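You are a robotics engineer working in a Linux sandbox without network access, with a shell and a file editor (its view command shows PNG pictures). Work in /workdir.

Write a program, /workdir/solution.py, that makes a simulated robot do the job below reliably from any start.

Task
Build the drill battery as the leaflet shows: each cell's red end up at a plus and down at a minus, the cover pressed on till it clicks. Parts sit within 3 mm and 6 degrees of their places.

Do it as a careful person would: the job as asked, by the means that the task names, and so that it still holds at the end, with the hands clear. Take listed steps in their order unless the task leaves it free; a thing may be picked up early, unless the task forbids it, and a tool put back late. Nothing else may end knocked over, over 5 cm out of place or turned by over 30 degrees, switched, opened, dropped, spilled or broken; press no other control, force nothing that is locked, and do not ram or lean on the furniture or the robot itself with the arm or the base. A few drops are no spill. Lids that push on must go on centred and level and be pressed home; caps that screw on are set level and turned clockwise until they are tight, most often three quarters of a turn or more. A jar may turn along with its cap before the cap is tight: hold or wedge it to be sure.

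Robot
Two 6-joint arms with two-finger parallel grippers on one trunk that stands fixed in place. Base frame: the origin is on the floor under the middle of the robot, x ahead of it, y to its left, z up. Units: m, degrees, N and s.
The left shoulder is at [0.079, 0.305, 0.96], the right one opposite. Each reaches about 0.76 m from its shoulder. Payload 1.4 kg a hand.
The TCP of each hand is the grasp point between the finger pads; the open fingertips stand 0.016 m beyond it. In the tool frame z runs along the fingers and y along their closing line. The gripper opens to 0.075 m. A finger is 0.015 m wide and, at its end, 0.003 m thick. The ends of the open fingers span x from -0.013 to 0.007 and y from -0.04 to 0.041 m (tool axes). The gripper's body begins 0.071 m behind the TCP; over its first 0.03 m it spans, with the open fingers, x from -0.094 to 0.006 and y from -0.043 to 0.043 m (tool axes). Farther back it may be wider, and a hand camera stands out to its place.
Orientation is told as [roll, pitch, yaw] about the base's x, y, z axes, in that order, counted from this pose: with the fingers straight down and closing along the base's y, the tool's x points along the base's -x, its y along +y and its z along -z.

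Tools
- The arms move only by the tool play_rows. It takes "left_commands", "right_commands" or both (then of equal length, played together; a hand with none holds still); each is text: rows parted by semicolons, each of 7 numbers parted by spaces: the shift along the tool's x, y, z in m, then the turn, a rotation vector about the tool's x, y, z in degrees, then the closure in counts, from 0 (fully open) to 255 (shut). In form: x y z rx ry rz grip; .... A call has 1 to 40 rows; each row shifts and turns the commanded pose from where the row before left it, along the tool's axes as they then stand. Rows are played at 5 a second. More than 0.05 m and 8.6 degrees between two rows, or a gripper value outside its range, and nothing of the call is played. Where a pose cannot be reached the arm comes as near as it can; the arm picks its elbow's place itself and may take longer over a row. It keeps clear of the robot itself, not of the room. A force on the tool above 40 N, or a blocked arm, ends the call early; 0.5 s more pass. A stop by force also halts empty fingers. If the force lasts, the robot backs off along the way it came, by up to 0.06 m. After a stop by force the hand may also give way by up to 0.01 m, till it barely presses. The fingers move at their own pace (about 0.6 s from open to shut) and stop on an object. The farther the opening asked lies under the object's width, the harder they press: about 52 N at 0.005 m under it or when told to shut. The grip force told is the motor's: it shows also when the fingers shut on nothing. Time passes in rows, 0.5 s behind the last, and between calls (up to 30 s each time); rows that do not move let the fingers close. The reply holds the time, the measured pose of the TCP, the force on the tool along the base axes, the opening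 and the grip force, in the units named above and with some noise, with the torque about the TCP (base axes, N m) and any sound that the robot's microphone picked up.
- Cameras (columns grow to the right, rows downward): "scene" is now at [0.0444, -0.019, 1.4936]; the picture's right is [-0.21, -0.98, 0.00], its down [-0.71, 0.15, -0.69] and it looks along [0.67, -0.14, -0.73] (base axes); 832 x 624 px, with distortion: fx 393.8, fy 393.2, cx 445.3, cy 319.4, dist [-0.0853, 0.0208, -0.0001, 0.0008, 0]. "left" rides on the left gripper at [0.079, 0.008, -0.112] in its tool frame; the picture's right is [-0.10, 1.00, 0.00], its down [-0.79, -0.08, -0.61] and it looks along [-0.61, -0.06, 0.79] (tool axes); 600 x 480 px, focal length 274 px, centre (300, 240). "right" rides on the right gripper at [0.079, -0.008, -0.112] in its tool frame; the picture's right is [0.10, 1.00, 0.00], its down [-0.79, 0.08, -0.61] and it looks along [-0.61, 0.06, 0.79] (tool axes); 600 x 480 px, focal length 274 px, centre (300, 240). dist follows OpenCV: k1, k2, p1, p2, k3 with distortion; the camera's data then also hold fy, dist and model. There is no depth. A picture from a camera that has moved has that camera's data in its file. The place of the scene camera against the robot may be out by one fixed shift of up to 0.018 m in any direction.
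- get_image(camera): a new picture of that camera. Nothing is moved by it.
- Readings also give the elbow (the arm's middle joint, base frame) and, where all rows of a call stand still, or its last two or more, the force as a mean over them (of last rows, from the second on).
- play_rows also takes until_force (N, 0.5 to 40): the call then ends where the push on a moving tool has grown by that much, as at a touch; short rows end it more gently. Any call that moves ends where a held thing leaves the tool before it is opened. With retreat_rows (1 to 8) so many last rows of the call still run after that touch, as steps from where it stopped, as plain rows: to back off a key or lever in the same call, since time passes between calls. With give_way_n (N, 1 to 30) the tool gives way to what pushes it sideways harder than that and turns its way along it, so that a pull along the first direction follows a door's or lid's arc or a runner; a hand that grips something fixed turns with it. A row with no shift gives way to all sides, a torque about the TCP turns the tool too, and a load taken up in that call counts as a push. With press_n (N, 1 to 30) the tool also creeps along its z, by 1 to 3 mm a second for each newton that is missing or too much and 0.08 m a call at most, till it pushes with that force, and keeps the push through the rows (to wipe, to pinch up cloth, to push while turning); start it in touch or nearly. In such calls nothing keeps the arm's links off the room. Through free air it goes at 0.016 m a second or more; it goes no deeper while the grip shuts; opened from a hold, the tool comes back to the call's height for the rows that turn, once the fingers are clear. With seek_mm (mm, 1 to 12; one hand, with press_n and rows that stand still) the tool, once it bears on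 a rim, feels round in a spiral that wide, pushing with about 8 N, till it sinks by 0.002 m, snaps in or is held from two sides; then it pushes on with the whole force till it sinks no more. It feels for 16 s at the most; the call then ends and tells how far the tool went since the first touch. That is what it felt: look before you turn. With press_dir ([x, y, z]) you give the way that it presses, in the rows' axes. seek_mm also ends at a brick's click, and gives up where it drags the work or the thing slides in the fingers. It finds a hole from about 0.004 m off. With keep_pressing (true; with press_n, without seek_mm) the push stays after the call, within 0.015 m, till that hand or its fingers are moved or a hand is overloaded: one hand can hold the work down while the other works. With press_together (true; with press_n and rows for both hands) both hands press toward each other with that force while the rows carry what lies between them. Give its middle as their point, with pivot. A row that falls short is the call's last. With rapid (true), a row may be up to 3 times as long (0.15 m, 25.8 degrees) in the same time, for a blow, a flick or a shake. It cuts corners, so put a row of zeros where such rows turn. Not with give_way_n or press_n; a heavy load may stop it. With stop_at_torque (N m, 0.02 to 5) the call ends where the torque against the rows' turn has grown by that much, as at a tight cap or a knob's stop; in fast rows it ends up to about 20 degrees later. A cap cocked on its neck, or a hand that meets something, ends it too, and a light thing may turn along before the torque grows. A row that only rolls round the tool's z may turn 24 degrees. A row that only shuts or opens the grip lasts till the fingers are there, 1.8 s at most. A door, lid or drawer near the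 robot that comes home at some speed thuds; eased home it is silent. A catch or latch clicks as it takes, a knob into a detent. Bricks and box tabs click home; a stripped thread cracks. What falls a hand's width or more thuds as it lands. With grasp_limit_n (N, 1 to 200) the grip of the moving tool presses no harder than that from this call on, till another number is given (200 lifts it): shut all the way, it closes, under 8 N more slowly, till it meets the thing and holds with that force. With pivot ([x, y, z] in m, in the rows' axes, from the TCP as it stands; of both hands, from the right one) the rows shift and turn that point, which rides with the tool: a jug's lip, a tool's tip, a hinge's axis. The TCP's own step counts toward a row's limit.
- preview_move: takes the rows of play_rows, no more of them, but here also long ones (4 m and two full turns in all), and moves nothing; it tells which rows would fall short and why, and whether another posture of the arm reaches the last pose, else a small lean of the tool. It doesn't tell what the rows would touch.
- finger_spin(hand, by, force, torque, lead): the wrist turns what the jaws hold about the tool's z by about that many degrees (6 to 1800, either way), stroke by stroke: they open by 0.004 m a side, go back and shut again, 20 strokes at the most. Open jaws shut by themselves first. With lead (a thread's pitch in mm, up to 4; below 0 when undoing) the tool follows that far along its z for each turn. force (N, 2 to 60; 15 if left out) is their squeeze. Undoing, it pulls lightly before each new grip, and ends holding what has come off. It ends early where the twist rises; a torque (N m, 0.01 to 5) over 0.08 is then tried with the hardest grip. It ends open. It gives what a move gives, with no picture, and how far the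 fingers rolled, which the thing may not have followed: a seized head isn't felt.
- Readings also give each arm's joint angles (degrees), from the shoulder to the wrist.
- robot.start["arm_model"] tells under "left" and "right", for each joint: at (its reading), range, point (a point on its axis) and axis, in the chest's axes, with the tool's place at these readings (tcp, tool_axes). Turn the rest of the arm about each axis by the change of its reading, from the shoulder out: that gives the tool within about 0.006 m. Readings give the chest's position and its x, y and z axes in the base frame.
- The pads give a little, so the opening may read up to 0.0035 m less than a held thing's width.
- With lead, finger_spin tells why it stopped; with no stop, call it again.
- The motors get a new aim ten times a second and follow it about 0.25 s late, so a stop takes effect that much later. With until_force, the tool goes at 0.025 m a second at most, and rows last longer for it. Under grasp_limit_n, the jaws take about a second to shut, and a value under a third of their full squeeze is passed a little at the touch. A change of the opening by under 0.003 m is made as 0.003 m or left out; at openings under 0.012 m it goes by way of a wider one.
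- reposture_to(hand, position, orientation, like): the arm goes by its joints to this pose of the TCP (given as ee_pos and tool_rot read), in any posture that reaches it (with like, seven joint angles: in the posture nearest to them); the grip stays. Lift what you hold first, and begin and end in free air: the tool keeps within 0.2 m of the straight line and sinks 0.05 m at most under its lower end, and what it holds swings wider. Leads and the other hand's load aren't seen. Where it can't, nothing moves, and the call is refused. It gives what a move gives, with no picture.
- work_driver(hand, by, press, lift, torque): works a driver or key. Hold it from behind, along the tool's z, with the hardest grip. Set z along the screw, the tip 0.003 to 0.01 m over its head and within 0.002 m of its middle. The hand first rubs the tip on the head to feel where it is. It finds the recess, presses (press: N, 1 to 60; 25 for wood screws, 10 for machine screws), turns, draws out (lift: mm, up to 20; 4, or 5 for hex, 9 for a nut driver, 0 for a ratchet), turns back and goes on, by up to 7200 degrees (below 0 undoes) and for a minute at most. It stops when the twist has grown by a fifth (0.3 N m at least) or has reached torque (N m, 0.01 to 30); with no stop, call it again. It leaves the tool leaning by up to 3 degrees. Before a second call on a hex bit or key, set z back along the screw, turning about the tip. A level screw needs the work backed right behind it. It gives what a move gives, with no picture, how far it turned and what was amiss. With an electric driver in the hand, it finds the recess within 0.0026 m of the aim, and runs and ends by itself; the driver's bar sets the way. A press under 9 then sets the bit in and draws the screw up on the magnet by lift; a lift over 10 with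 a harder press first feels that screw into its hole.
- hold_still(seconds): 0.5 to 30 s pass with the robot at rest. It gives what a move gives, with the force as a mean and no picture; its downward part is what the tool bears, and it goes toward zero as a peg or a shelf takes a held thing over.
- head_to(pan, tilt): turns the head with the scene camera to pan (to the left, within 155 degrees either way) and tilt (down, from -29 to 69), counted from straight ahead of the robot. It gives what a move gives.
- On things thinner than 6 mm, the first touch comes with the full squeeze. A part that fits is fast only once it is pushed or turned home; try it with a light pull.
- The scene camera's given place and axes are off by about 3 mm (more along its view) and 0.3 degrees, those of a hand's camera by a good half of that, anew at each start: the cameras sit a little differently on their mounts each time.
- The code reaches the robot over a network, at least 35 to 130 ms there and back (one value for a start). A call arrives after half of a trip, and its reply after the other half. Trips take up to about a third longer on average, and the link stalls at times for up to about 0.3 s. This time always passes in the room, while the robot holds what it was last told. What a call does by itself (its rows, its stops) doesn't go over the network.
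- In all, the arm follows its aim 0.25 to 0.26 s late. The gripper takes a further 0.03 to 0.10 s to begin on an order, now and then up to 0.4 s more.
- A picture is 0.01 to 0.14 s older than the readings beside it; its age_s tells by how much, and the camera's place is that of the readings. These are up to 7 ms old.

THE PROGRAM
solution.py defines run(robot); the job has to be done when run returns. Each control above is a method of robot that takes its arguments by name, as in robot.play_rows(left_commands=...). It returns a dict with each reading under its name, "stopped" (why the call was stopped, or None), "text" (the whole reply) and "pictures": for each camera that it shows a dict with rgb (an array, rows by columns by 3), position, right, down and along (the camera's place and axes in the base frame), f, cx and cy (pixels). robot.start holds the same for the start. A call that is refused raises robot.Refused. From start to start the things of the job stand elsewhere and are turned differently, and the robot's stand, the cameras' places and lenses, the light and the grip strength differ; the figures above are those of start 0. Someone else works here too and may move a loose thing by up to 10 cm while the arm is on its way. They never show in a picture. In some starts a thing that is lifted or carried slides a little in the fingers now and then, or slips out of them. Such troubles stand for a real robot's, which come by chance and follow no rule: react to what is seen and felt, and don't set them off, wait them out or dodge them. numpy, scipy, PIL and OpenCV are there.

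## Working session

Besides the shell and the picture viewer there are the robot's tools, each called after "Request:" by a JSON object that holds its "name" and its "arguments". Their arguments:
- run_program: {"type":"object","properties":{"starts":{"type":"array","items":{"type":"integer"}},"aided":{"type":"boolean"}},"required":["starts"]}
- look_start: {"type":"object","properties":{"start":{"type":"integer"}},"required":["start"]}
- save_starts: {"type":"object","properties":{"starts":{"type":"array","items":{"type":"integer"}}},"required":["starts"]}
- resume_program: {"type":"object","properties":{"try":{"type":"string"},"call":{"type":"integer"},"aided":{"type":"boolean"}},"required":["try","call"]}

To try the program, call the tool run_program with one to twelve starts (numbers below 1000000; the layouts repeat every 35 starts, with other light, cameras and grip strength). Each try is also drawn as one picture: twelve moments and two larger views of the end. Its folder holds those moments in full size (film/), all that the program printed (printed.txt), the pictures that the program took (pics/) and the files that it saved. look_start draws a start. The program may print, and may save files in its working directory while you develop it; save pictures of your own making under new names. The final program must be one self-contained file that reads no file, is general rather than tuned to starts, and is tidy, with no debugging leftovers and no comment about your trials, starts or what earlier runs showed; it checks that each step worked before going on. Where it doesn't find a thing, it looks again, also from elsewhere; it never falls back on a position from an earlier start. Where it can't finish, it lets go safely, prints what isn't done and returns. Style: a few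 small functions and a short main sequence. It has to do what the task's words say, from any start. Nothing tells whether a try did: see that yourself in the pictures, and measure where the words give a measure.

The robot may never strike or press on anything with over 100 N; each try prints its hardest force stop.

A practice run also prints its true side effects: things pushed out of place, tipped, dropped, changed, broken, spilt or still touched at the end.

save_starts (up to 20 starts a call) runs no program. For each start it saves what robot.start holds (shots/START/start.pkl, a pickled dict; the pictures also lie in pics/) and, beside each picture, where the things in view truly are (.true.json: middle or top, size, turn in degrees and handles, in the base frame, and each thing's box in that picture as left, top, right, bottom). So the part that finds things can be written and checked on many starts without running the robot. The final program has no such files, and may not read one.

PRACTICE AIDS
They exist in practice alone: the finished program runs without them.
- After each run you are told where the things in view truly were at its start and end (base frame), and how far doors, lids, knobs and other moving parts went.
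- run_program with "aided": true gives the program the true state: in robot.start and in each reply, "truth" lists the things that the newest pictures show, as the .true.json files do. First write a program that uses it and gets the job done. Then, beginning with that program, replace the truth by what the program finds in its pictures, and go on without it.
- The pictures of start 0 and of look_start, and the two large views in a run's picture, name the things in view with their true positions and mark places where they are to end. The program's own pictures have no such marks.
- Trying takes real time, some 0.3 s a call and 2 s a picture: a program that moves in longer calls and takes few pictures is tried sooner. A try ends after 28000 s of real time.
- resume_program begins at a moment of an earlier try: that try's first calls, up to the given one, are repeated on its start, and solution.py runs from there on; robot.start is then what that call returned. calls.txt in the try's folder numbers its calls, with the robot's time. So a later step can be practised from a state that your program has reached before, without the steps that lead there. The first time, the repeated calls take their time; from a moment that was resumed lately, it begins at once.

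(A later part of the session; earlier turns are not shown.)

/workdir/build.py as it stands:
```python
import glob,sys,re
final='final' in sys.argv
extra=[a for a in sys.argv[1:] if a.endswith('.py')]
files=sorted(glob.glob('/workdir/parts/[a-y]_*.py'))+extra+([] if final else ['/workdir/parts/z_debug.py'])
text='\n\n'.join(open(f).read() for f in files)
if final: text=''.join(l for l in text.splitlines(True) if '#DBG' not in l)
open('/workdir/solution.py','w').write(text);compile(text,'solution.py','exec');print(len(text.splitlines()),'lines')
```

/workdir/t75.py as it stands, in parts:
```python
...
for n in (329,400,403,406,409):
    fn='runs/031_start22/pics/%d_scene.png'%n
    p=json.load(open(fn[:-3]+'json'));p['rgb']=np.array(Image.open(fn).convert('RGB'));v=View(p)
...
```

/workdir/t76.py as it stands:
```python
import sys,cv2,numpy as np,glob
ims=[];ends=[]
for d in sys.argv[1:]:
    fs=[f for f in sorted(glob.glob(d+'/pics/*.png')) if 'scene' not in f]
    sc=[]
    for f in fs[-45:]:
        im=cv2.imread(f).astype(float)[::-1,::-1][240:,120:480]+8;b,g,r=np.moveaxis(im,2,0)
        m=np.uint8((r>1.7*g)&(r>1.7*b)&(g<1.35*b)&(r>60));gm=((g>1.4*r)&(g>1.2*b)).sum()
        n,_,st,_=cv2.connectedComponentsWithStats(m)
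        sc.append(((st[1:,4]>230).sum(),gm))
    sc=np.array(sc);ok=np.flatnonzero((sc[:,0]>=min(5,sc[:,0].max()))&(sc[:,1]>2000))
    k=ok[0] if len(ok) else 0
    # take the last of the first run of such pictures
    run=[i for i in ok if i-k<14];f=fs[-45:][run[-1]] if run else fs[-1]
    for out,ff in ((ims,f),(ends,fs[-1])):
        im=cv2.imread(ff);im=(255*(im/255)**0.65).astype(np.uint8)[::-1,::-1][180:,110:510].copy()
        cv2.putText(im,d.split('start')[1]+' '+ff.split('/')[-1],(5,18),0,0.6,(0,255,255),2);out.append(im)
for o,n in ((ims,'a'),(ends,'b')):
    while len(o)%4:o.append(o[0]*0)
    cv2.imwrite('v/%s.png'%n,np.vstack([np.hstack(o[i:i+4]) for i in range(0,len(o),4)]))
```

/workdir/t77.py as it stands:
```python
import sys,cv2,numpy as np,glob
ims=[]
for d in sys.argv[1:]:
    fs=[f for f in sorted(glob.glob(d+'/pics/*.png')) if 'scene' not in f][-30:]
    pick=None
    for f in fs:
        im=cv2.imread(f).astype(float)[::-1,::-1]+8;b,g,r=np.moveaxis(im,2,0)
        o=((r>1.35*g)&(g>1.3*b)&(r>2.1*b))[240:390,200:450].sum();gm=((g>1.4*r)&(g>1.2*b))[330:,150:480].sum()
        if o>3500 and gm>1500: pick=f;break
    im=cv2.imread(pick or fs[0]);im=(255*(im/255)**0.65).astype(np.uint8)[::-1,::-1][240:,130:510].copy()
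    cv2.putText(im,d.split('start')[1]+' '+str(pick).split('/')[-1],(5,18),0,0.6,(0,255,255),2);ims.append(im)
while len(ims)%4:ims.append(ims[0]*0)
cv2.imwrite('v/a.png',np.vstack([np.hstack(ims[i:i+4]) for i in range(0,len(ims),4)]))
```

```bash
cd /workdir && grep -E "SETBACK|came off|== take|set down|survey|inspect|snap" runs/050_start501/notes.txt | cut -c1-170; python build.py final; mkdir -p old/v31 && cp parts/* old/v31/ && cp solution.py old/v31/solution_final.py; awk 'length>120' solution.py | wc -l; grep -nE "DBG|note\(|keep\(|trace\(|open\(|truth|pickle|print\(" solution.py; python -m pyflakes solution.py 2>&1 | head; sed -n 1,250p solution.py
```

```text
[7 470] survey 0 [('case', [510.0, -44.0]), (' board', [421.0, 220.0]), ('cover', [402.0, -152.0]), ('eaflet', [682.0, -14.0]), ('mat', [550.0, -15.0]), (' block', [541.0
[21 514] survey 0 [('case', [509.0, -44.0]), (' board', [419.0, 222.0]), ('cover', [400.0, -150.0]), ('eaflet', [678.0, -13.0]), ('mat', [550.0, -16.0]), (' block', [539.
[21 514] == take cover right cost 0.5 0.032 tilt 30 [ 399.6 -150.4  740.     0.     0.    98.9] [508.9 -43.6 763.6   0.    0.  106.9]
[35 546] came off? [0.8  0.46]
[35 546] survey 0 [('case', [510.0, -46.0]), (' board', [422.0, 218.0]), ('eaflet', [683.0, -19.0]), ('mat', [551.0, -18.0]), (' block', [541.0, -314.0]), (' block', [534
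[40 564] set down [ 0.5  2.3  0.1  0.4 -0.1 -0.3]
[42 567] == take link board left cost 0.7 0.021 tilt 5 [421.7 218.1 740.   -0.   -0.  -93.3] [421.2 101.5 743.    0.    0.  150. ]
[56 594] set down [ 0.1 -1.4  0.3 -0.1 -0.2  0.1]
[58 597] == take link board right cost 0.5 0.021 tilt 25 [421.8 102.8 743.3   0.2  -0.2 150.1] [509.8 -46.3 789.    0.    0.  107. ]
[79 632] inspect  board [0.87 0.42 0.11 0.28]
[79 632] == take cover right cost 0.8 0.032 tilt 30 [ 419.7 -140.2  743.1    0.3    0.5  149.7] [510.7 -45.2 764.1   0.    0.  107.2]
[105 670] TEXT None ['heard: snap']
[108 672] inspect cover [0.86 0.54 0.66 0.27]
1524 lines
0
1511:        print("Stopped because %s. Still to be fitted: %s." % (trouble, dict(left) or "nothing"))
python3.13: No module named pyflakes
"""Builds the drill battery: two rows of cells, the link board, then the cover.

Poses are 4 x 4 matrices in metres; angles are in degrees; the parts' sizes are in millimetres.
"""
from collections import Counter, namedtuple
from contextlib import suppress
from copy import copy
from itertools import cycle, islice, product

import cv2
import numpy as np
from numpy.linalg import inv, norm
from scipy.optimize import least_squares
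from scipy.spatial.transform import Rotation


class Setback(Exception):
    """A step did not work out."""


# ---------------------------------------------------------------- geometry

def shift(x=0.0, y=0.0, z=0.0):
    T = np.tile(np.eye(4), np.broadcast(x, y, z).shape + (1, 1))
    T[..., 0, 3], T[..., 1, 3], T[..., 2, 3] = x, y, z
    return T


def turn(axis, degrees):
    i, j = {"x": (1, 2), "y": (2, 0), "z": (0, 1)}[axis]
    angle = np.radians(degrees)
    T = np.tile(np.eye(4), np.shape(angle) + (1, 1))
    T[..., i, i] = T[..., j, j] = np.cos(angle)
    T[..., j, i], T[..., i, j] = np.sin(angle), -np.sin(angle)
    return T


def poses_at(xs, ys, yaws):
    x, y, yaw = np.array(list(product(xs, ys, yaws))).T
    return shift(x, y) @ turn("z", yaw)


def pose(position, rotation):
    T = shift(*position)
    T[:3, :3] = rotation.as_matrix()
    return T


def twist(T):
    """A pose as six numbers: shift, then rotation vector in radians."""
    return np.concatenate([T[..., :3, 3], Rotation.from_matrix(T[..., :3, :3]).as_rotvec()], -1)


def untwist(six):
    return pose(six[:3], Rotation.from_rotvec(six[3:]))


def carry(T, points):
    return np.asarray(points) @ np.swapaxes(T[..., :3, :3], -1, -2) + T[..., None, :3, 3]


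def unit(v):
    return v / (norm(v, axis=-1, keepdims=True) + 1e-12)


def yaw_of(T):
    return np.degrees(np.arctan2(T[1, 0], T[0, 0]))


def lean_of(T):
    return np.degrees(np.arccos(np.clip(T[2, 2], -1, 1)))


def upright(T):
    return lean_of(T) < 8


def level(T, z):
    return shift(T[0, 3], T[1, 3], z) @ turn("z", yaw_of(T))


def apart(A, B):
    return norm(A[:2, 3] - B[:2, 3])


# ---------------------------------------------------------------- kinematics

DOWN = turn("y", 180)
WRIST_TO_TCP = shift(0.044, 0, 0.1663)
LENS = np.array([0.079, 0, -0.1125])
LOWEST = np.array([-140, -80, 27, -84, 8, -113.0])
HIGHEST = np.array([100, 112, 168, 84, 172, 113.0])


def forward(sign, q):
    """The tool's pose for joint angles q of the left (sign 1) or right (sign -1) arm."""
    q = np.moveaxis(q, -1, 0)
    return (shift(0.06, 0.3 * sign, 0.96) @ turn("z", -sign * q[0]) @ shift(0.02) @ turn("y", q[1])
            @ shift(z=0.264) @ turn("y", q[2] - 90) @ shift(0.245, 0, 0.06) @ turn("y", q[3] - 90)
            @ shift(z=-0.074) @ turn("x", sign * (q[4] - 90)) @ turn("z", sign * q[5]) @ DOWN @ WRIST_TO_TCP)


def inverse(sign, T):
    """Joint angles for tool poses; a pose beyond reach gets a stretched elbow."""
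    x, y, z = np.moveaxis((T @ inv(WRIST_TO_TCP))[..., :3, 3] - [0.06, 0.3 * sign, 0.96], -1, 0)
    swing = np.degrees(np.arctan2(y, x))
    M = turn("z", -swing) @ T @ DOWN
    pitch = np.arctan2(M[..., 0, 2], M[..., 2, 2])
    out, up = np.hypot(x, y) - 0.02 + 0.074 * np.sin(pitch), z + 0.074 * np.cos(pitch)
    upper, fore = 0.264, np.hypot(0.245, 0.06)
    bend = np.arccos(np.clip((out ** 2 + up ** 2 - upper ** 2 - fore ** 2) / (2 * upper * fore), -1, 1))
    shoulder = np.arctan2(out, up) - np.arctan2(fore * np.sin(bend), upper + fore * np.cos(bend))
    elbow = bend + np.arctan2(0.06, 0.245)
    side = np.pi / 2 - sign * np.arcsin(np.clip(M[..., 1, 2], -1, 1))
    roll = sign * np.arctan2(M[..., 1, 0], M[..., 1, 1])
    angles = [np.radians(-sign * swing), shoulder, elbow, pitch + np.pi - shoulder - elbow, side, roll]
    return np.degrees(np.stack(angles, -1))


# ---------------------------------------------------------------- shapes

Solid = namedtuple("Solid", "round frame half colour")

BLACK, PIT, GREY, SILVER = (36, 36, 40), (12, 12, 14), (65, 66, 70), (190, 190, 198)
WHITE, RED, GREEN, ORANGE = (190, 190, 195), (165, 35, 30), (22, 90, 38), (180, 80, 35)
BEIGE, SLATE, WOOD, UNKNOWN = (200, 198, 180), (85, 88, 110), (102, 85, 70), (0, 0, 0)


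def box(x, y, z, colour=UNKNOWN):
    low, high = np.array([x, y, z]).T / 1000
    return Solid(False, shift(*(low + high) / 2), np.abs(high - low) / 2, colour)


def rod(x, y, z, width, colour=UNKNOWN, lying=0):
    frame = shift(*np.array([x, y, np.mean(z)]) / 1000) @ turn("x", lying)
    return Solid(True, frame, np.array([width, width, z[1] - z[0]]) / 2000, colour)


def placed(shape, T):
    return [solid._replace(frame=T @ solid.frame) for solid in shape]


def corners(shape):
    signs = np.array(list(product((1, -1), repeat=3)))
    return np.vstack([carry(solid.frame, signs * solid.half) for solid in shape])


def lattice(solid):
    """Points all over a solid's box, 25 mm apart at most."""
    return carry(solid.frame, list(product(*[np.linspace(-h, h, int(h / 0.0125) + 2) for h in solid.half])))


def distance(points, solid):
    """How far each point lies outside the solid."""
    local = np.abs((points - solid.frame[:3, 3]) @ solid.frame[:3, :3])
    if solid.round:
        local[..., 0], local[..., 1] = np.hypot(local[..., 0], local[..., 1]), -1
    over = local - solid.half
    return norm(over.clip(0), axis=-1) + over.max(-1).clip(None, 0)


BENCH, BLOCK_HEIGHT = 0.74, 0.016
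CELL_LENGTH, FLOOR, LEDGE = 0.043, 0.004, 0.0226
CENTRE = shift(z=CELL_LENGTH / 2)
FLIP = CENTRE @ turn("x", 180) @ inv(CENTRE)
LYING = shift(z=0.0112) @ turn("y", 90) @ inv(CENTRE)

Pocket = namedtuple("Pocket", "x y plus")
ROWS = [[Pocket(25 * k, 12.4 * side, (k % 2 == 0) == (side < 0)) for k in range(-2, 3)] for side in (1, -1)]


def case_shape():
    """The red post stands at -x, the white one at +x."""
    shape = [box((-61.9, 61.9), (-24.7, 24.7), (0, 3.7), PIT), box((-61.9, 61.9), (-0.6, 0.6), (0, 28.8), PIT),
             rod(-68, 0, (29.8, 54.5), 8, RED), rod(68, 0, (29.8, 54.5), 5, (250, 250, 250))]
    shape += [box((x - 0.6, x + 0.6), (-24.7, 24.7), (0, 28.8), PIT) for x in (-37.5, -12.5, 12.5, 37.5)]
    for s in (1, -1):
        shape += [box((-77, 77), (s * 24.7, s * 30), (0, 22.6), BLACK),
                  box((s * 61.9, s * 77), (-30, 30), (0, 22.6), BLACK),
                  box((-74.2, 74.2), (s * 24.7, s * 27), (22.6, 29.8), BLACK),
                  box((s * 61.9, s * 74.2), (-27, 27), (22.6, 29.8), BLACK),
                  box((-61.9, 61.9), (s * 24.69, s * 24.7), (0, 29.79), PIT),
                  box((s * 61.89, s * 61.9), (-24.7, 24.7), (0, 29.79), PIT)]
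    for x, y, plus in ROWS[0] + ROWS[1]:
        shape += [rod(x, 30.4 * np.sign(y), (13.4, 13.5), 14, RED if plus else WHITE, lying=90),
                  rod(x, y, (3.75, 3.85), 18, (110, 20, 20) if plus else GREY)]
    return shape


def cell_shape():
    return [rod(0, 0, (0, 0.1), 19.6, SILVER), rod(0, 0, (1.4, 34.8), 22.4, GREEN),
            rod(0, 0, (34.8, 41.4), 22.7, RED), rod(0, 0, (41.4, 41.5), 22.4, GREEN),
            rod(0, 0, (42.8, 42.9), 19.7, (215, 70, 62)), rod(0, 0, (42.9, 43), 8, SILVER)]


def board_shape():
    shape = [box((-73.5, 73.5), (-24.8, 24.8), (0, 2), ORANGE), box((-35.6, -14.4), (-7.6, 7.6), (2, 48.7), BLACK),
             rod(-68, 0, (2, 2.1), 9.2, (70, 58, 45)), rod(68, 0, (2, 2.1), 6.2, (70, 58, 45))]
    shape += [box((x - 4, x + 4), (-17, 17), (2, 2.1), WHITE) for x in (-50, 0, 25, 50)]
    return shape + [box((-31, -19), (s * 7.6, s * 8.1), (32.6, 46.6), (200, 130, 30)) for s in (1, -1)]


def cover_shape():
    return [box((-77, 77), (-30, 30), (0, 37), BEIGE), box((-41, -9), (-13, 13), (37, 59.8), BEIGE),
            box((-37.2, -12.8), (-9.1, 9.1), (59.8, 59.9), (70, 68, 55)), box((4, 64), (-17, 17), (37, 37.1), SLATE)]


def block_shape():
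    holes = [rod(x, y, (16, 16.1), 25, (50, 38, 30)) for x, y in ((-27, -55), (-27, 0), (-27, 55), (27, 0), (27, 55))]
    return [box((-55, 55), (-80, 80), (0, 16), (100, 76, 58))] + holes


def leaflet_shape():
    """The leaning sheet with its drawings; the origin lies in the middle of its front foot."""
    drawings = [(170, 217, 106, 195), (162, 227, 6, 96), (167, 223, -93, -4), (157, 230, -192, -104),
                (22, 97, 105, 195), (27, 120, -45, 93), (41, 97, -195, -57)]
    sheet = [box((0, 302), (-210, 210), (-2, 0), (170, 160, 150))]
    return placed(sheet + [box(d[:2], d[2:], (0, 1), GREY) for d in drawings], turn("y", -60))


Kind = namedtuple("Kind", "name shape hull")
PLUS_CELL = Kind("cell with its red end up", cell_shape(), [rod(0, 0, (0, 43), 22)])
MINUS_CELL = Kind("cell with its red end down", placed(cell_shape(), FLIP), PLUS_CELL.hull)
CASE = Kind("case", case_shape(),
            [box((-77, 77), (-30, 30), (0, 30)), rod(-68, 0, (0, 56), 8), rod(68, 0, (0, 56), 5)])
BOARD = Kind("link board", board_shape(),
             [box((-73.5, 73.5), (-25, 25), (0, 2)), box((-35.6, -14.4), (-7.7, 7.7), (2, 50))])
COVER = Kind("cover", cover_shape(),
             [box((-77, 77), (-30, 30), (0, 37)), box((-41, -9), (-13, 13), (37, 60))])
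MAT = Kind("mat",
           [box((-75, 75), (-130, 130), (0, 3), (70, 95, 120)), box((-100, 100), (-150, 150), (-1, 0), WOOD)], [])
BLOCK = Kind("cell block", block_shape(), [box((-55, 55), (-80, 80), (0, 14))])
LEAFLET = Kind("leaflet", leaflet_shape(), placed([box((25, 305), (-215, 215), (-90, 5))], turn("y", -60)))
CELLS = (PLUS_CELL, MINUS_CELL)
SOCKET = rod(0, 0, (0, 13), 23.5)
PLATFORM = box((-300, 155), (-450, 450), (700, 900))

FINGER = np.array([(7, 0, 16), (7, 3, 16), (-8, 0, 16), (-8, 3, 16), (8, 0, -60), (8, 22, -52), (4, 26, -70),
                   (-68, 0, -70), (-68, 8, -70), (-68, 0, -36), (-68, 8, -36)]) / 1000


def fingers(width):
    """The corners of both fingers in the tool's frame."""
    return [(FINGER + [0, width / 2, 0]) * [1, side, 1] for side in (1, -1)]


PALM = np.array(list(product((-0.094, 0.012), (-0.055, 0.055), (-0.062, -0.1))))


# ---------------------------------------------------------------- fitting shapes to pictures
```

Request:
{"name": "run_program", "arguments": {"starts": [462,473,475,476,478,479,481,482,484,485]}}

```text
start 462: the program ran to its end; ended at 580 s after 359 calls; force stops 0; side effects: none; picture: runs/051_start462/film.png
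truly, at the start (base frame, m): battery case middle [0.491, 0.067, 0.771], turned -70.0 degrees; battery cell middle [0.43, 0.373, 0.761], turned 160.0 degrees; battery cell middle [0.425, 0.28, 0.765], turned 90.0 degrees; battery cell middle [0.425, 0.225, 0.765], turned 90.0 degrees; battery cell middle [0.668, 0.305, 0.761], turned 25.0 degrees; battery cell middle [0.567, 0.286, 0.761], turned -163.0 degrees; battery cell middle [0.411, -0.206, 0.765], turned 98.0 degrees; battery cell middle [0.419, -0.26, 0.765], turned 98.0 degrees; battery cell middle [0.426, -0.315, 0.765], turned 98.0 degrees; battery cell middle [0.47, -0.198, 0.765], turned 98.0 degrees; battery cell middle [0.566, -0.219, 0.761], turned -58.0 degrees; link board middle [0.33, 0.172, 0.765], turned 111.0 degrees; battery cover middle [0.318, -0.158, 0.77], turned -81.0 degrees; cell block middle [0.448, -0.256, 0.748], turned -82.0 degrees; cell block middle [0.455, 0.28, 0.748], turned -90.0 degrees; hand crank middle [0.49, 0.711, 0.79], turned 90.0 degrees
truly, at the end (base frame, m): battery case middle [0.436, -0.022, 0.771], turned 1.0 degrees; battery cell middle [0.461, -0.009, 0.768], turned 146.0 degrees; battery cell middle [0.486, -0.008, 0.768], turned 74.0 degrees; battery cell middle [0.386, -0.01, 0.768], turned 111.0 degrees; battery cell middle [0.411, -0.009, 0.768], turned 99.0 degrees; battery cell middle [0.436, -0.009, 0.768], turned 94.0 degrees; link board middle [0.437, -0.022, 0.815], turned 1.0 degrees; battery cover middle [0.436, -0.022, 0.796], turned 1.0 degrees; punch box middle [0.23, -0.54, 0.748], turned -4.0 degrees; brown mailer left inner wall middle [0.248, -0.642, 0.741], turned to -0.0 degrees (shut 90.0, open 0.0); brown mailer left wall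 top middle [0.248, -0.674, 0.741], turned to -0.0 degrees (shut 90.0, open 0.0); brown mailer left outer wall middle [0.248, -0.707, 0.741], turned to -0.0 degrees (shut 90.0, open 0.0); brown mailer left front ear middle [0.173, -0.72, 0.741], turned to -0.0 degrees (shut 90.0, open 0.0); brown mailer left back ear middle [0.323, -0.72, 0.741], turned to 0.0 degrees (shut 90.0, open 0.0); brown mailer left lid wing middle [0.4, -0.727, 0.741], turned to 0.0 degrees (shut 90.0, open 0.0); brown mailer middle [0.248, -0.815, 0.741], turned -90.0 degrees
truly, parts that move: brown mailer left inner wall turns from 90 (shut) to 0 (open) degrees: -0 at the start, -0 to -0 on the way, -0 at the end; brown mailer left wall top turns from 90 (shut) to 0 (open) degrees: -0 at the start, -0 to -0 on the way, -0 at the end; brown mailer left back ear turns from 90 (shut) to 0 (open) degrees: 0 at the start, 0 to 0 on the way, 0 at the end; brown mailer left lid wing turns from 90 (shut) to 0 (open) degrees: 0 at the start, 0 to 0 on the way, 0 at the end; brown mailer left outer wall turns from 90 (shut) to 0 (open) degrees: -0 at the start, -0 to -0 on the way, -0 at the end; brown mailer left front ear turns from 90 (shut) to 0 (open) degrees: -0 at the start, -0 to -0 on the way, -0 at the end

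start 473: the program ran to its end; ended at 579 s after 355 calls; force stops 0; side effects: none; picture: runs/051_start473/film.png
truly, at the start (base frame, m): battery case middle [0.384, -0.053, 0.771], turned -85.0 degrees; battery cell middle [0.371, 0.359, 0.761], turned 129.0 degrees; battery cell middle [0.341, 0.225, 0.765], turned 82.0 degrees; battery cell middle [0.333, 0.171, 0.765], turned 82.0 degrees; battery cell middle [0.457, 0.35, 0.761], turned -77.0 degrees; battery cell middle [0.486, 0.177, 0.761], turned 93.0 degrees; battery cell middle [0.414, -0.244, 0.765], turned 89.0 degrees; battery cell middle [0.329, -0.288, 0.761], turned -131.0 degrees; battery cell middle [0.412, -0.354, 0.765], turned 89.0 degrees; battery cell middle [0.474, -0.244, 0.765], turned 89.0 degrees; battery cell middle [0.473, -0.299, 0.765], turned 89.0 degrees; link board middle [0.256, 0.268, 0.765], turned 92.0 degrees; battery cover middle [0.271, -0.092, 0.77], turned 111.0 degrees; cell block middle [0.443, -0.299, 0.748], turned -91.0 degrees; cell block middle [0.371, 0.221, 0.748], turned -98.0 degrees; leaflet middle [0.626, -0.037, 0.873], turned -91.0 degrees
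truly, at the end (base frame, m): battery case middle [0.387, 0.048, 0.771], turned -29.0 degrees; link board middle [0.387, 0.048, 0.815], turned -29.0 degrees; battery cover middle [0.387, 0.048, 0.796], turned -29.0 degrees; punch box middle [0.18, -0.59, 0.748], turned -4.0 degrees; brown mailer left inner wall middle [0.198, -0.692, 0.741], turned to -0.0 degrees (shut 90.0, open 0.0); hand crank middle [0.44, 0.661, 0.79], turned 90.0 degrees; brown mailer left wall top middle [0.198, -0.724, 0.741], turned to -0.0 degrees (shut 90.0, open 0.0); small grindstone middle [0.34, 0.725, 0.748], turned -90.0 degrees; brown mailer left outer wall middle [0.198, -0.757, 0.741], turned to -0.0 degrees (shut 90.0, open 0.0); cell block middle [0.442, -0.299, 0.748], turned -91.0 degrees; tool rest middle [0.44, 0.742, 0.786], turned -90.0 degrees; brown mailer left back ear middle [0.273, -0.77, 0.741], turned to 0.0 degrees (shut 90.0, open 0.0); brown mailer left front ear middle [0.123, -0.77, 0.741], turned to -0.0 degrees (shut 90.0, open 0.0); cell block middle [0.372, 0.22, 0.748], turned -98.0 degrees; brown mailer left lid wing middle [0.35, -0.777, 0.741], turned to 0.0 degrees (shut 90.0, open 0.0); peg block middle [0.44, 0.75, 0.758], turned -90.0 degrees
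truly, parts that move: brown mailer left inner wall turns from 90 (shut) to 0 (open) degrees: -0 at the start, -0 to -0 on the way, -0 at the end; brown mailer left wall top turns from 90 (shut) to 0 (open) degrees: -0 at the start, -0 to -0 on the way, -0 at the end; brown mailer left outer wall turns from 90 (shut) to 0 (open) degrees: -0 at the start, -0 to -0 on the way, -0 at the end; brown mailer left back ear turns from 90 (shut) to 0 (open) degrees: 0 at the start, 0 to 0 on the way, 0 at the end; brown mailer left front ear turns from 90 (shut) to 0 (open) degrees: -0 at the start, -0 to -0 on the way, -0 at the end; brown mailer left lid wing turns from 90 (shut) to 0 (open) degrees: 0 at the start, 0 to 0 on the way, 0 at the end

start 475: the program ran to its end; ended at 632 s after 356 calls; force stops 0; side effects: none; picture: runs/051_start475/film.png
truly, at the start (base frame, m): battery case middle [0.3, 0.096, 0.77], turned 77.0 degrees; battery cell middle [0.304, 0.414, 0.761], turned -172.0 degrees; battery cell middle [0.386, 0.315, 0.765], turned 87.0 degrees; battery cell middle [0.383, 0.26, 0.765], turned 87.0 degrees; battery cell middle [0.53, 0.402, 0.761], turned -161.0 degrees; battery cell middle [0.446, 0.312, 0.765], turned 87.0 degrees; battery cell middle [0.37, -0.139, 0.765], turned 82.0 degrees; battery cell middle [0.363, -0.194, 0.765], turned 82.0 degrees; battery cell middle [0.355, -0.248, 0.765], turned 82.0 degrees; battery cell middle [0.43, -0.147, 0.765], turned 82.0 degrees; battery cell middle [0.538, -0.168, 0.761], turned 122.0 degrees; link board middle [0.294, 0.3, 0.765], turned -98.0 degrees; battery cover middle [0.263, -0.139, 0.77], turned -91.0 degrees; cell block middle [0.392, -0.198, 0.748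], turned -98.0 degrees; cell block middle [0.416, 0.314, 0.748], turned -93.0 degrees; leaflet middle [0.617, 0.094, 0.873], turned -92.0 degrees
truly, at the end (base frame, m): battery case middle [0.379, 0.028, 0.771], turned -153.0 degrees; battery cell middle [0.418, 0.063, 0.768], turned 123.0 degrees; battery cell middle [0.351, 0.028, 0.768], turned 72.0 degrees; battery cell middle [0.395, 0.051, 0.768], turned 55.0 degrees; battery cell middle [0.329, 0.017, 0.768], turned 123.0 degrees; battery cell middle [0.373, 0.04, 0.768], turned 41.0 degrees; link board middle [0.379, 0.028, 0.815], turned -153.0 degrees; battery cover middle [0.379, 0.028, 0.796], turned -153.0 degrees; punch box middle [0.18, -0.49, 0.748], turned -4.0 degrees; brown mailer left inner wall middle [0.198, -0.592, 0.741], turned to -0.0 degrees (shut 90.0, open 0.0); brown mailer left wall top middle [0.198, -0.624, 0.741], turned to -0.0 degrees (shut 90.0, open 0.0); brown mailer left outer wall middle [0.198, -0.657, 0.741], turned to -0.0 degrees (shut 90.0, open 0.0); brown mailer left back ear middle [0.274, -0.669, 0.741], turned to 0.0 degrees (shut 90.0, open 0.0); brown mailer left front ear middle [0.123, -0.669, 0.741], turned to -0.0 degrees (shut 90.0, open 0.0); brown mailer left lid wing middle [0.35, -0.677, 0.741], turned to 0.0 degrees (shut 90.0, open 0.0); cell block middle [0.417, 0.314, 0.748], turned -92.0 degrees
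truly, parts that move: brown mailer left inner wall turns from 90 (shut) to 0 (open) degrees: -0 at the start, -0 to -0 on the way, -0 at the end; brown mailer left wall top turns from 90 (shut) to 0 (open) degrees: -0 at the start, -0 to -0 on the way, -0 at the end; brown mailer left outer wall turns from 90 (shut) to 0 (open) degrees: -0 at the start, -0 to -0 on the way, -0 at the end; brown mailer left back ear turns from 90 (shut) to 0 (open) degrees: 0 at the start, 0 to 0 on the way, 0 at the end; brown mailer left front ear turns from 90 (shut) to 0 (open) degrees: -0 at the start, -0 to -0 on the way, -0 at the end; brown mailer left lid wing turns from 90 (shut) to 0 (open) degrees: 0 at the start, 0 to 0 on the way, 0 at the end

start 476: the program ran to its end; ended at 599 s after 360 calls; force stops 0; side effects: none; picture: runs/051_start476/film.png
truly, at the start (base frame, m): battery case middle [0.399, -0.149, 0.771], turned 42.0 degrees; battery cell middle [0.353, 0.209, 0.761], turned 79.0 degrees; battery cell middle [0.425, 0.13, 0.765], turned 90.0 degrees; battery cell middle [0.425, 0.075, 0.765], turned 90.0 degrees; battery cell middle [0.61, 0.136, 0.761], turned -145.0 degrees; battery cell middle [0.55, 0.053, 0.761], turned 106.0 degrees; battery cell middle [0.473, -0.326, 0.765], turned 86.0 degrees; battery cell middle [0.41, -0.258, 0.761], turned 81.0 degrees; battery cell middle [0.466, -0.436, 0.765], turned 86.0 degrees; battery cell middle [0.532, -0.33, 0.765], turned 86.0 degrees; battery cell middle [0.529, -0.385, 0.765], turned 86.0 degrees; link board middle [0.32, 0.037, 0.765], turned 119.0 degrees; battery cover middle [0.33, -0.315, 0.77], turned -90.0 degrees; cell block middle [0.499, -0.383,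 0.748], turned -94.0 degrees; hand crank middle [0.49, 0.561, 0.79], turned 90.0 degrees; small grindstone middle [0.39, 0.625, 0.748], turned -90.0 degrees
truly, at the end (base frame, m): battery case middle [0.438, -0.087, 0.771], turned 31.0 degrees; battery cell middle [0.423, -0.111, 0.768], turned 32.0 degrees; battery cell middle [0.445, -0.098, 0.768], turned -139.0 degrees; battery cell middle [0.402, -0.124, 0.768], turned 94.0 degrees; battery cell middle [0.389, -0.102, 0.768], turned 148.0 degrees; battery cell middle [0.41, -0.089, 0.768], turned 110.0 degrees; battery cell middle [0.431, -0.076, 0.768], turned 132.0 degrees; battery cell middle [0.475, -0.051, 0.768], turned 85.0 degrees; battery cell middle [0.453, -0.064, 0.768], turned 116.0 degrees; link board middle [0.438, -0.087, 0.815], turned 31.0 degrees; battery cover middle [0.438, -0.087, 0.796], turned 31.0 degrees; punch box middle [0.23, -0.69, 0.748], turned -4.0 degrees; small grindstone middle [0.39, 0.625, 0.748], turned -90.0 degrees; hand crank middle [0.49, 0.561, 0.79], turned 90.0 degrees; tool rest middle [0.49, 0.642, 0.786], turned -90.0 degrees; cell block middle [0.498, -0.383, 0.748], turned -93.0 degrees

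start 478: the program ran to its end; ended at 557 s after 343 calls; force stops 0; side effects: none; picture: runs/051_start478/film.png
truly, at the start (base frame, m): battery case middle [0.387, -0.055, 0.771], turned 149.0 degrees; battery cell middle [0.398, 0.342, 0.761], turned 62.0 degrees; battery cell middle [0.425, 0.23, 0.765], turned 90.0 degrees; battery cell middle [0.425, 0.175, 0.765], turned 90.0 degrees; battery cell middle [0.631, 0.364, 0.761], turned 5.0 degrees; battery cell middle [0.54, 0.215, 0.761], turned 36.0 degrees; battery cell middle [0.418, -0.243, 0.765], turned 91.0 degrees; battery cell middle [0.419, -0.298, 0.765], turned 91.0 degrees; battery cell middle [0.42, -0.353, 0.765], turned 91.0 degrees; battery cell middle [0.477, -0.241, 0.765], turned 91.0 degrees; battery cell middle [0.555, -0.298, 0.761], turned 125.0 degrees; link board middle [0.329, 0.127, 0.765], turned -78.0 degrees; battery cover middle [0.325, -0.243, 0.77], turned -74.0 degrees; cell block middle [0.449, -0.297, 0.748], turned -89.0 degrees; cell block middle [0.455, 0.23, 0.748], turned -90.0 degrees; punch box middle [0.23, -0.59, 0.748], turned -4.0 degrees
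truly, at the end (base frame, m): battery case middle [0.412, -0.076, 0.771], turned -75.0 degrees; battery cell middle [0.417, -0.048, 0.768], turned -28.0 degrees; battery cell middle [0.411, -0.024, 0.768], turned 62.0 degrees; battery cell middle [0.424, -0.073, 0.768], turned 33.0 degrees; battery cell middle [0.413, -0.127, 0.768], turned -23.0 degrees; battery cell middle [0.43, -0.097, 0.768], turned -25.0 degrees; battery cell middle [0.406, -0.103, 0.768], turned 153.0 degrees; battery cell middle [0.4, -0.079, 0.768], turned 152.0 degrees; battery cell middle [0.437, -0.121, 0.768], turned -169.0 degrees; battery cell middle [0.393, -0.055, 0.768], turned 149.0 degrees; battery cell middle [0.386, -0.031, 0.768], turned 170.0 degrees; link board middle [0.411, -0.076, 0.815], turned -75.0 degrees; battery cover middle [0.412, -0.076, 0.796], turned -74.0 degrees; punch box middle [0.23, -0.59, 0.748], turned -4.0 degrees; brown mailer left inner wall middle [0.248, -0.692, 0.741], turned to -0.0 degrees (shut 90.0, open 0.0); brown mailer left wall top middle [0.248, -0.724, 0.741], turned to -0.0 degrees (shut 90.0, open 0.0)
truly, parts that move: brown mailer left inner wall turns from 90 (shut) to 0 (open) degrees: -0 at the start, -0 to -0 on the way, -0 at the end; brown mailer left wall top turns from 90 (shut) to 0 (open) degrees: -0 at the start, -0 to -0 on the way, -0 at the end; brown mailer left outer wall turns from 90 (shut) to 0 (open) degrees: -0 at the start, -0 to -0 on the way, -0 at the end

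start 479: the program ran to its end; ended at 749 s after 415 calls; force stops 0; side effects: none; picture: runs/051_start479/film.png
truly, at the start (base frame, m): battery case middle [0.465, -0.019, 0.771], turned 119.0 degrees; battery cell middle [0.386, 0.361, 0.761], turned -120.0 degrees; battery cell middle [0.467, 0.221, 0.765], turned 85.0 degrees; battery cell middle [0.463, 0.166, 0.765], turned 85.0 degrees; battery cell middle [0.601, 0.291, 0.761], turned 5.0 degrees; battery cell middle [0.527, 0.216, 0.765], turned 85.0 degrees; battery cell middle [0.432, -0.239, 0.765], turned 116.0 degrees; battery cell middle [0.456, -0.289, 0.765], turned 116.0 degrees; battery cell middle [0.481, -0.338, 0.765], turned 116.0 degrees; battery cell middle [0.486, -0.213, 0.765], turned 116.0 degrees; battery cell middle [0.51, -0.262, 0.765], turned 116.0 degrees; link board middle [0.377, 0.235, 0.765], turned 81.0 degrees; battery cover middle [0.325, -0.172, 0.77], turned 99.0 degrees; cell block middle [0.483, -0.275, 0.748], turned -64.0 degrees; hand crank middle [0.49, 0.661, 0.79], turned 90.0 degrees; cell block middle [0.497, 0.218, 0.748], turned -95.0 degrees
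truly, at the end (base frame, m): battery case middle [0.42, 0.013, 0.771], turned 93.0 degrees; battery cell middle [0.409, -0.012, 0.768], turned 136.0 degrees; battery cell middle [0.408, 0.013, 0.768], turned 12.0 degrees; battery cell middle [0.405, 0.063, 0.768], turned 14.0 degrees; battery cell middle [0.41, -0.037, 0.768], turned 44.0 degrees; battery cell middle [0.407, 0.038, 0.768], turned -152.0 degrees; link board middle [0.42, 0.013, 0.815], turned 93.0 degrees; battery cover middle [0.42, 0.013, 0.796], turned 93.0 degrees; punch box middle [0.23, -0.59, 0.748], turned -4.0 degrees; brown mailer left inner wall middle [0.248, -0.692, 0.741], turned to -0.0 degrees (shut 90.0, open 0.0); brown mailer left wall top middle [0.248, -0.724, 0.741], turned to -0.0 degrees (shut 90.0, open 0.0); brown mailer left outer wall middle [0.248, -0.757, 0.741], turned to -0.0 degrees (shut 90.0, open 0.0); hand crank middle [0.49, 0.661, 0.79], turned 90.0 degrees; brown mailer left front ear middle [0.173, -0.77, 0.741], turned to -0.0 degrees (shut 90.0, open 0.0); small grindstone middle [0.39, 0.725, 0.748], turned -90.0 degrees; brown mailer left back ear middle [0.323, -0.77, 0.741], turned to 0.0 degrees (shut 90.0, open 0.0)
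truly, parts that move: brown mailer left inner wall turns from 90 (shut) to 0 (open) degrees: -0 at the start, -0 to -0 on the way, -0 at the end; brown mailer left wall top turns from 90 (shut) to 0 (open) degrees: -0 at the start, -0 to -0 on the way, -0 at the end; brown mailer left outer wall turns from 90 (shut) to 0 (open) degrees: -0 at the start, -0 to -0 on the way, -0 at the end; brown mailer left front ear turns from 90 (shut) to 0 (open) degrees: -0 at the start, -0 to -0 on the way, -0 at the end; brown mailer left back ear turns from 90 (shut) to 0 (open) degrees: 0 at the start, 0 to 0 on the way, 0 at the end

start 481: the program ran to its end; ended at 618 s after 393 calls; force stops 0; side effects: none; picture: runs/051_start481/film.png
truly, at the start (base frame, m): battery case middle [0.5, 0.061, 0.771], turned 52.0 degrees; battery cell middle [0.365, 0.399, 0.761], turned 110.0 degrees; battery cell middle [0.406, 0.315, 0.765], turned 112.0 degrees; battery cell middle [0.426, 0.264, 0.765], turned 112.0 degrees; battery cell middle [0.561, 0.33, 0.761], turned 61.0 degrees; battery cell middle [0.522, -0.132, 0.765], turned 82.0 degrees; battery cell middle [0.514, -0.187, 0.765], turned 82.0 degrees; battery cell middle [0.507, -0.241, 0.765], turned 82.0 degrees; battery cell middle [0.582, -0.141, 0.765], turned 82.0 degrees; battery cell middle [0.574, -0.195, 0.765], turned 82.0 degrees; link board middle [0.37, 0.064, 0.765], turned 97.0 degrees; battery cover middle [0.386, -0.137, 0.77], turned -67.0 degrees; punch box middle [0.28, -0.49, 0.748], turned -4.0 degrees; brown mailer left inner wall middle [0.298, -0.592, 0.741], turned to -0.0 degrees (shut 90.0, open 0.0); brown mailer left wall top middle [0.298, -0.624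, 0.741], turned to -0.0 degrees (shut 90.0, open 0.0); brown mailer left outer wall middle [0.298, -0.657, 0.741], turned to -0.0 degrees (shut 90.0, open 0.0)
truly, at the end (base frame, m): battery case middle [0.484, 0.03, 0.771], turned 2.0 degrees; battery cell middle [0.459, 0.041, 0.768], turned 106.0 degrees; battery cell middle [0.483, 0.043, 0.768], turned 111.0 degrees; battery cell middle [0.533, 0.044, 0.768], turned 85.0 degrees; battery cell middle [0.508, 0.043, 0.768], turned 65.0 degrees; battery cell middle [0.433, 0.04, 0.768], turned 115.0 degrees; link board middle [0.483, 0.029, 0.815], turned 2.0 degrees; battery cover middle [0.484, 0.03, 0.796], turned 2.0 degrees; punch box middle [0.28, -0.49, 0.748], turned -4.0 degrees; brown mailer left inner wall middle [0.298, -0.592, 0.741], turned to -0.0 degrees (shut 90.0, open 0.0); brown mailer left wall top middle [0.298, -0.624, 0.741], turned to -0.0 degrees (shut 90.0, open 0.0); brown mailer left front ear middle [0.223, -0.669, 0.741], turned to -0.0 degrees (shut 90.0, open 0.0); brown mailer left outer wall middle [0.298, -0.657, 0.741], turned to -0.0 degrees (shut 90.0, open 0.0); brown mailer left back ear middle [0.374, -0.669, 0.741], turned to 0.0 degrees (shut 90.0, open 0.0); cell block middle [0.433, 0.326, 0.748], turned -68.0 degrees; brown mailer front wall middle [0.222, -0.765, 0.741], turned to 0.0 degrees (shut 90.0, open 0.0)
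truly, parts that move: brown mailer left inner wall turns from 90 (shut) to 0 (open) degrees: -0 at the start, -0 to -0 on the way, -0 at the end; brown mailer left wall top turns from 90 (shut) to 0 (open) degrees: -0 at the start, -0 to -0 on the way, -0 at the end; brown mailer left outer wall turns from 90 (shut) to 0 (open) degrees: -0 at the start, -0 to -0 on the way, -0 at the end; brown mailer left front ear turns from 90 (shut) to 0 (open) degrees: -0 at the start, -0 to -0 on the way, -0 at the end; brown mailer left back ear turns from 90 (shut) to 0 (open) degrees: 0 at the start, 0 to 0 on the way, 0 at the end; brown mailer front wall turns from 90 (shut) to 0 (open) degrees: 0 at the start, 0 to 0 on the way, 0 at the end

start 482: the program ran to its end; ended at 961 s after 543 calls; force stops 0; side effects: none; picture: runs/051_start482/film.png
truly, at the start (base frame, m): battery case middle [0.415, -0.093, 0.768], turned 67.0 degrees; battery cell middle [0.491, 0.271, 0.761], turned 57.0 degrees; battery cell middle [0.546, 0.207, 0.765], turned 90.0 degrees; battery cell middle [0.546, 0.152, 0.765], turned 90.0 degrees; battery cell middle [0.682, 0.308, 0.761], turned 82.0 degrees; battery cell middle [0.754, 0.145, 0.761], turned 173.0 degrees; battery cell middle [0.52, -0.244, 0.765], turned 91.0 degrees; battery cell middle [0.521, -0.299, 0.765], turned 91.0 degrees; battery cell middle [0.522, -0.354, 0.765], turned 91.0 degrees; battery cell middle [0.58, -0.243, 0.765], turned 91.0 degrees; battery cell middle [0.639, -0.349, 0.761], turned 109.0 degrees; link board middle [0.425, 0.246, 0.765], turned 97.0 degrees; battery cover middle [0.439, -0.316, 0.77], turned -87.0 degrees; cell block middle [0.551, -0.299,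 0.748], turned -89.0 degrees; cell block middle [0.576, 0.207, 0.748], turned -90.0 degrees; small grindstone middle [0.49, 0.675, 0.748], turned -90.0 degrees
truly, at the end (base frame, m): battery case middle [0.537, -0.008, 0.771], turned 1.0 degrees; battery cell middle [0.537, 0.005, 0.768], turned 106.0 degrees; battery cell middle [0.587, 0.005, 0.768], turned 90.0 degrees; battery cell middle [0.487, 0.004, 0.768], turned 126.0 degrees; battery cell middle [0.512, 0.005, 0.768], turned 106.0 degrees; battery cell middle [0.562, 0.005, 0.768], turned 128.0 degrees; link board middle [0.537, -0.008, 0.815], turned 1.0 degrees; battery cover middle [0.537, -0.008, 0.796], turned 1.0 degrees; punch box middle [0.33, -0.64, 0.748], turned -4.0 degrees; brown mailer left inner wall middle [0.348, -0.742, 0.741], turned to -0.0 degrees (shut 90.0, open 0.0); brown mailer left wall top middle [0.348, -0.774, 0.741], turned to -0.0 degrees (shut 90.0, open 0.0); small grindstone middle [0.49, 0.675, 0.748], turned -90.0 degrees; brown mailer left front ear middle [0.273, -0.82, 0.741], turned to -0.0 degrees (shut 90.0, open 0.0); brown mailer left outer wall middle [0.348, -0.807, 0.741], turned to -0.0 degrees (shut 90.0, open 0.0); cell block middle [0.55, -0.298, 0.748], turned -90.0 degrees; hand crank middle [0.59, 0.611, 0.79], turned 90.0 degrees
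truly, parts that move: brown mailer left inner wall turns from 90 (shut) to 0 (open) degrees: -0 at the start, -0 to -0 on the way, -0 at the end; brown mailer left wall top turns from 90 (shut) to 0 (open) degrees: -0 at the start, -0 to -0 on the way, -0 at the end; brown mailer left front ear turns from 90 (shut) to 0 (open) degrees: -0 at the start, -0 to -0 on the way, -0 at the end; brown mailer left outer wall turns from 90 (shut) to 0 (open) degrees: -0 at the start, -0 to -0 on the way, -0 at the end

start 484: the program ran to its end; ended at 542 s after 324 calls; force stops 0; side effects: none; picture: runs/051_start484/film.png
truly, at the start (base frame, m): battery case middle [0.42, 0.12, 0.771], turned -63.0 degrees; battery cell middle [0.443, 0.465, 0.761], turned -157.0 degrees; battery cell middle [0.355, 0.324, 0.765], turned 86.0 degrees; battery cell middle [0.351, 0.269, 0.765], turned 86.0 degrees; battery cell middle [0.496, 0.422, 0.761], turned 24.0 degrees; battery cell middle [0.497, 0.35, 0.761], turned 23.0 degrees; battery cell middle [0.4, -0.102, 0.765], turned 91.0 degrees; battery cell middle [0.345, -0.207, 0.761], turned -74.0 degrees; battery cell middle [0.402, -0.212, 0.765], turned 91.0 degrees; battery cell middle [0.46, -0.101, 0.765], turned 91.0 degrees; battery cell middle [0.461, -0.156, 0.765], turned 91.0 degrees; link board middle [0.276, 0.223, 0.765], turned -88.0 degrees; battery cover middle [0.252, -0.03, 0.77], turned -80.0 degrees; cell block middle [0.385, 0.321, 0.748], turned -94.0 degrees; cell block middle [0.431, -0.156, 0.748], turned -89.0 degrees; hand crank middle [0.44, 0.761, 0.79], turned 90.0 degrees
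truly, at the end (base frame, m): battery case middle [0.42, 0.12, 0.771], turned -63.0 degrees; link board middle [0.42, 0.119, 0.815], turned -63.0 degrees; battery cover middle [0.42, 0.12, 0.796], turned -63.0 degrees; punch box middle [0.18, -0.49, 0.748], turned -4.0 degrees; brown mailer left inner wall middle [0.198, -0.592, 0.741], turned to -0.0 degrees (shut 90.0, open 0.0); brown mailer left wall top middle [0.198, -0.624, 0.741], turned to -0.0 degrees (shut 90.0, open 0.0); brown mailer left outer wall middle [0.198, -0.657, 0.741], turned to -0.0 degrees (shut 90.0, open 0.0); brown mailer left back ear middle [0.274, -0.669, 0.741], turned to 0.0 degrees (shut 90.0, open 0.0); brown mailer left front ear middle [0.123, -0.669, 0.741], turned to -0.0 degrees (shut 90.0, open 0.0); cell block middle [0.386, 0.321, 0.748], turned -94.0 degrees; brown mailer left lid wing middle [0.35, -0.677, 0.741], turned to 0.0 degrees (shut 90.0, open 0.0); brown mailer middle [0.198, -0.765, 0.741], turned -90.0 degrees; brown mailer back wall middle [0.275, -0.765, 0.741], turned to -0.0 degrees (shut 90.0, open 0.0); brown mailer front wall middle [0.122, -0.765, 0.741], turned to 0.0 degrees (shut 90.0, open 0.0); brown mailer lid middle [0.351, -0.765, 0.741], turned to -0.0 degrees (shut 90.0, open 0.0); hand crank middle [0.44, 0.761, 0.79], turned 90.0 degrees
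truly, parts that move: brown mailer left inner wall turns from 90 (shut) to 0 (open) degrees: -0 at the start, -0 to -0 on the way, -0 at the end; brown mailer left wall top turns from 90 (shut) to 0 (open) degrees: -0 at the start, -0 to -0 on the way, -0 at the end; brown mailer left outer wall turns from 90 (shut) to 0 (open) degrees: -0 at the start, -0 to -0 on the way, -0 at the end; brown mailer left back ear turns from 90 (shut) to 0 (open) degrees: 0 at the start, 0 to 0 on the way, 0 at the end; brown mailer left front ear turns from 90 (shut) to 0 (open) degrees: -0 at the start, -0 to -0 on the way, -0 at the end; brown mailer left lid wing turns from 90 (shut) to 0 (open) degrees: 0 at the start, 0 to 0 on the way, 0 at the end; brown mailer back wall turns from 90 (shut) to 0 (open) degrees: -0 at the start, -0 to -0 on the way, -0 at the end; brown mailer front wall turns from 90 (shut) to 0 (open) degrees: 0 at the start, 0 to 0 on the way, 0 at the end

start 485: the program ran to its end; ended at 600 s after 378 calls; force stops 0; side effects: none; picture: runs/051_start485/film.png
truly, at the start (base frame, m): battery case middle [0.538, 0.027, 0.771], turned 13.0 degrees; battery cell middle [0.495, 0.345, 0.761], turned 103.0 degrees; battery cell middle [0.525, 0.23, 0.765], turned 90.0 degrees; battery cell middle [0.525, 0.175, 0.765], turned 90.0 degrees; battery cell middle [0.656, 0.354, 0.761], turned -105.0 degrees; battery cell middle [0.629, 0.167, 0.761], turned 92.0 degrees; battery cell middle [0.526, -0.203, 0.765], turned 92.0 degrees; battery cell middle [0.49, -0.259, 0.761], turned -156.0 degrees; battery cell middle [0.531, -0.313, 0.765], turned 92.0 degrees; battery cell middle [0.586, -0.201, 0.765], turned 92.0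 degrees; battery cell middle [0.736, -0.231, 0.761], turned -64.0 degrees; link board middle [0.402, 0.22, 0.765], turned -92.0 degrees; battery cover middle [0.419, -0.139, 0.77], turned 102.0 degrees; punch box middle [0.33, -0.59, 0.748], turned -4.0 degrees; brown mailer left inner wall middle [0.348, -0.692, 0.741], turned to -0.0 degrees (shut 90.0, open 0.0); brown mailer left wall top middle [0.348, -0.724, 0.741], turned to -0.0 degrees (shut 90.0, open 0.0)
truly, at the end (base frame, m): battery case middle [0.516, -0.083, 0.771], turned 75.0 degrees; battery cell middle [0.511, -0.056, 0.768], turned 42.0 degrees; battery cell middle [0.534, -0.062, 0.768], turned 47.0 degrees; battery cell middle [0.522, -0.11, 0.768], turned 44.0 degrees; battery cell middle [0.54, -0.038, 0.768], turned -165.0 degrees; battery cell middle [0.528, -0.086, 0.768], turned 44.0 degrees; battery cell middle [0.505, -0.08, 0.768], turned 155.0 degrees; battery cell middle [0.497, -0.104, 0.768], turned -80.0 degrees; battery cell middle [0.491, -0.128, 0.768], turned -178.0 degrees; battery cell middle [0.517, -0.032, 0.768], turned 138.0 degrees; battery cell middle [0.516, -0.134, 0.768], turned -64.0 degrees; link board middle [0.516, -0.082, 0.815], turned 76.0 degrees; battery cover middle [0.516, -0.083, 0.796], turned 75.0 degrees; punch box middle [0.33, -0.59, 0.748], turned -4.0 degrees; brown mailer left inner wall middle [0.348, -0.692, 0.741], turned to -0.0 degrees (shut 90.0, open 0.0); brown mailer left wall top middle [0.348, -0.724, 0.741], turned to -0.0 degrees (shut 90.0, open 0.0)
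truly, parts that move: brown mailer left inner wall turns from 90 (shut) to 0 (open) degrees: -0 at the start, -0 to -0 on the way, -0 at the end; brown mailer left wall top turns from 90 (shut) to 0 (open) degrees: -0 at the start, -0 to -0 on the way, -0 at the end
```

```bash
cd /workdir; for r in runs/051_*; do echo "== $r: printed [$(cat $r/printed.txt | head -3)] scenes: $(ls $r/pics | grep '_scene.png' | sed 's/_scene.png//' | tr '\n' ' ')"; done; python t76.py runs/051* && python t77.py runs/051*; cat t82.py; cat t81.py
```

```text
== runs/051_start462: printed [] scenes: 000 005 024 049 
== runs/051_start473: printed [] scenes: 000 006 025 050 
== runs/051_start475: printed [] scenes: 000 006 025 049 211 
== runs/051_start476: printed [] scenes: 000 005 024 047 
== runs/051_start478: printed [] scenes: 000 006 025 049 
== runs/051_start479: printed [] scenes: 000 005 024 048 098 349 
== runs/051_start481: printed [] scenes: 000 005 024 049 341 
== runs/051_start482: printed [] scenes: 000 005 023 048 140 292 415 
== runs/051_start484: printed [] scenes: 000 005 024 234 
== runs/051_start485: printed [] scenes: 000 005 023 049 
import sys,cv2,numpy as np,glob,os
rows=[]
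def g(f): return (255*(cv2.imread(f)/255)**0.7).astype(np.uint8)
for a in sys.argv[1:]:
    run,nth=a.split(':');fs=sorted(glob.glob('runs/%s/pics/*.png'%run));k=[i for i,f in enumerate(fs) if 'scene' in f][int(nth)]
    r=[]
    for f in fs[k-4:k+2]:
        im=g(f);im=im[170:540,180:700] if 'scene' in f else im[::-1,::-1][130:,90:510]
        im=cv2.resize(im,(320,256));cv2.putText(im,'%s %s'%(run.split('start')[1],os.path.basename(f)),(5,18),0,0.6,(0,0,255),2);r.append(im)
    rows.append(np.hstack(r))
cv2.imwrite('v/a.png',np.vstack(rows))
import sys,cv2,numpy as np,glob,os
d=sys.argv[1];a,b=int(sys.argv[2]),int(sys.argv[3]);out=sys.argv[4] if len(sys.argv)>4 else 'a'
ims=[]
for f in sorted(glob.glob(d+'/pics/*.png')):
    n=int(os.path.basename(f)[:3])
    if not a<=n<=b: continue
    im=cv2.imread(f);im=im[150:480,210:640] if 'scene' in f else im[::-1,::-1]
    im=cv2.resize(im,(320,256))
    cv2.putText(im,os.path.basename(f),(5,18),0,0.6,(0,0,255),2);ims.append(im)
print(len(ims))
while len(ims)%6:ims.append(ims[0]*0)
cv2.imwrite('v/%s.png'%out,np.vstack([np.hstack(ims[i:i+6]) for i in range(0,len(ims),6)]))
```

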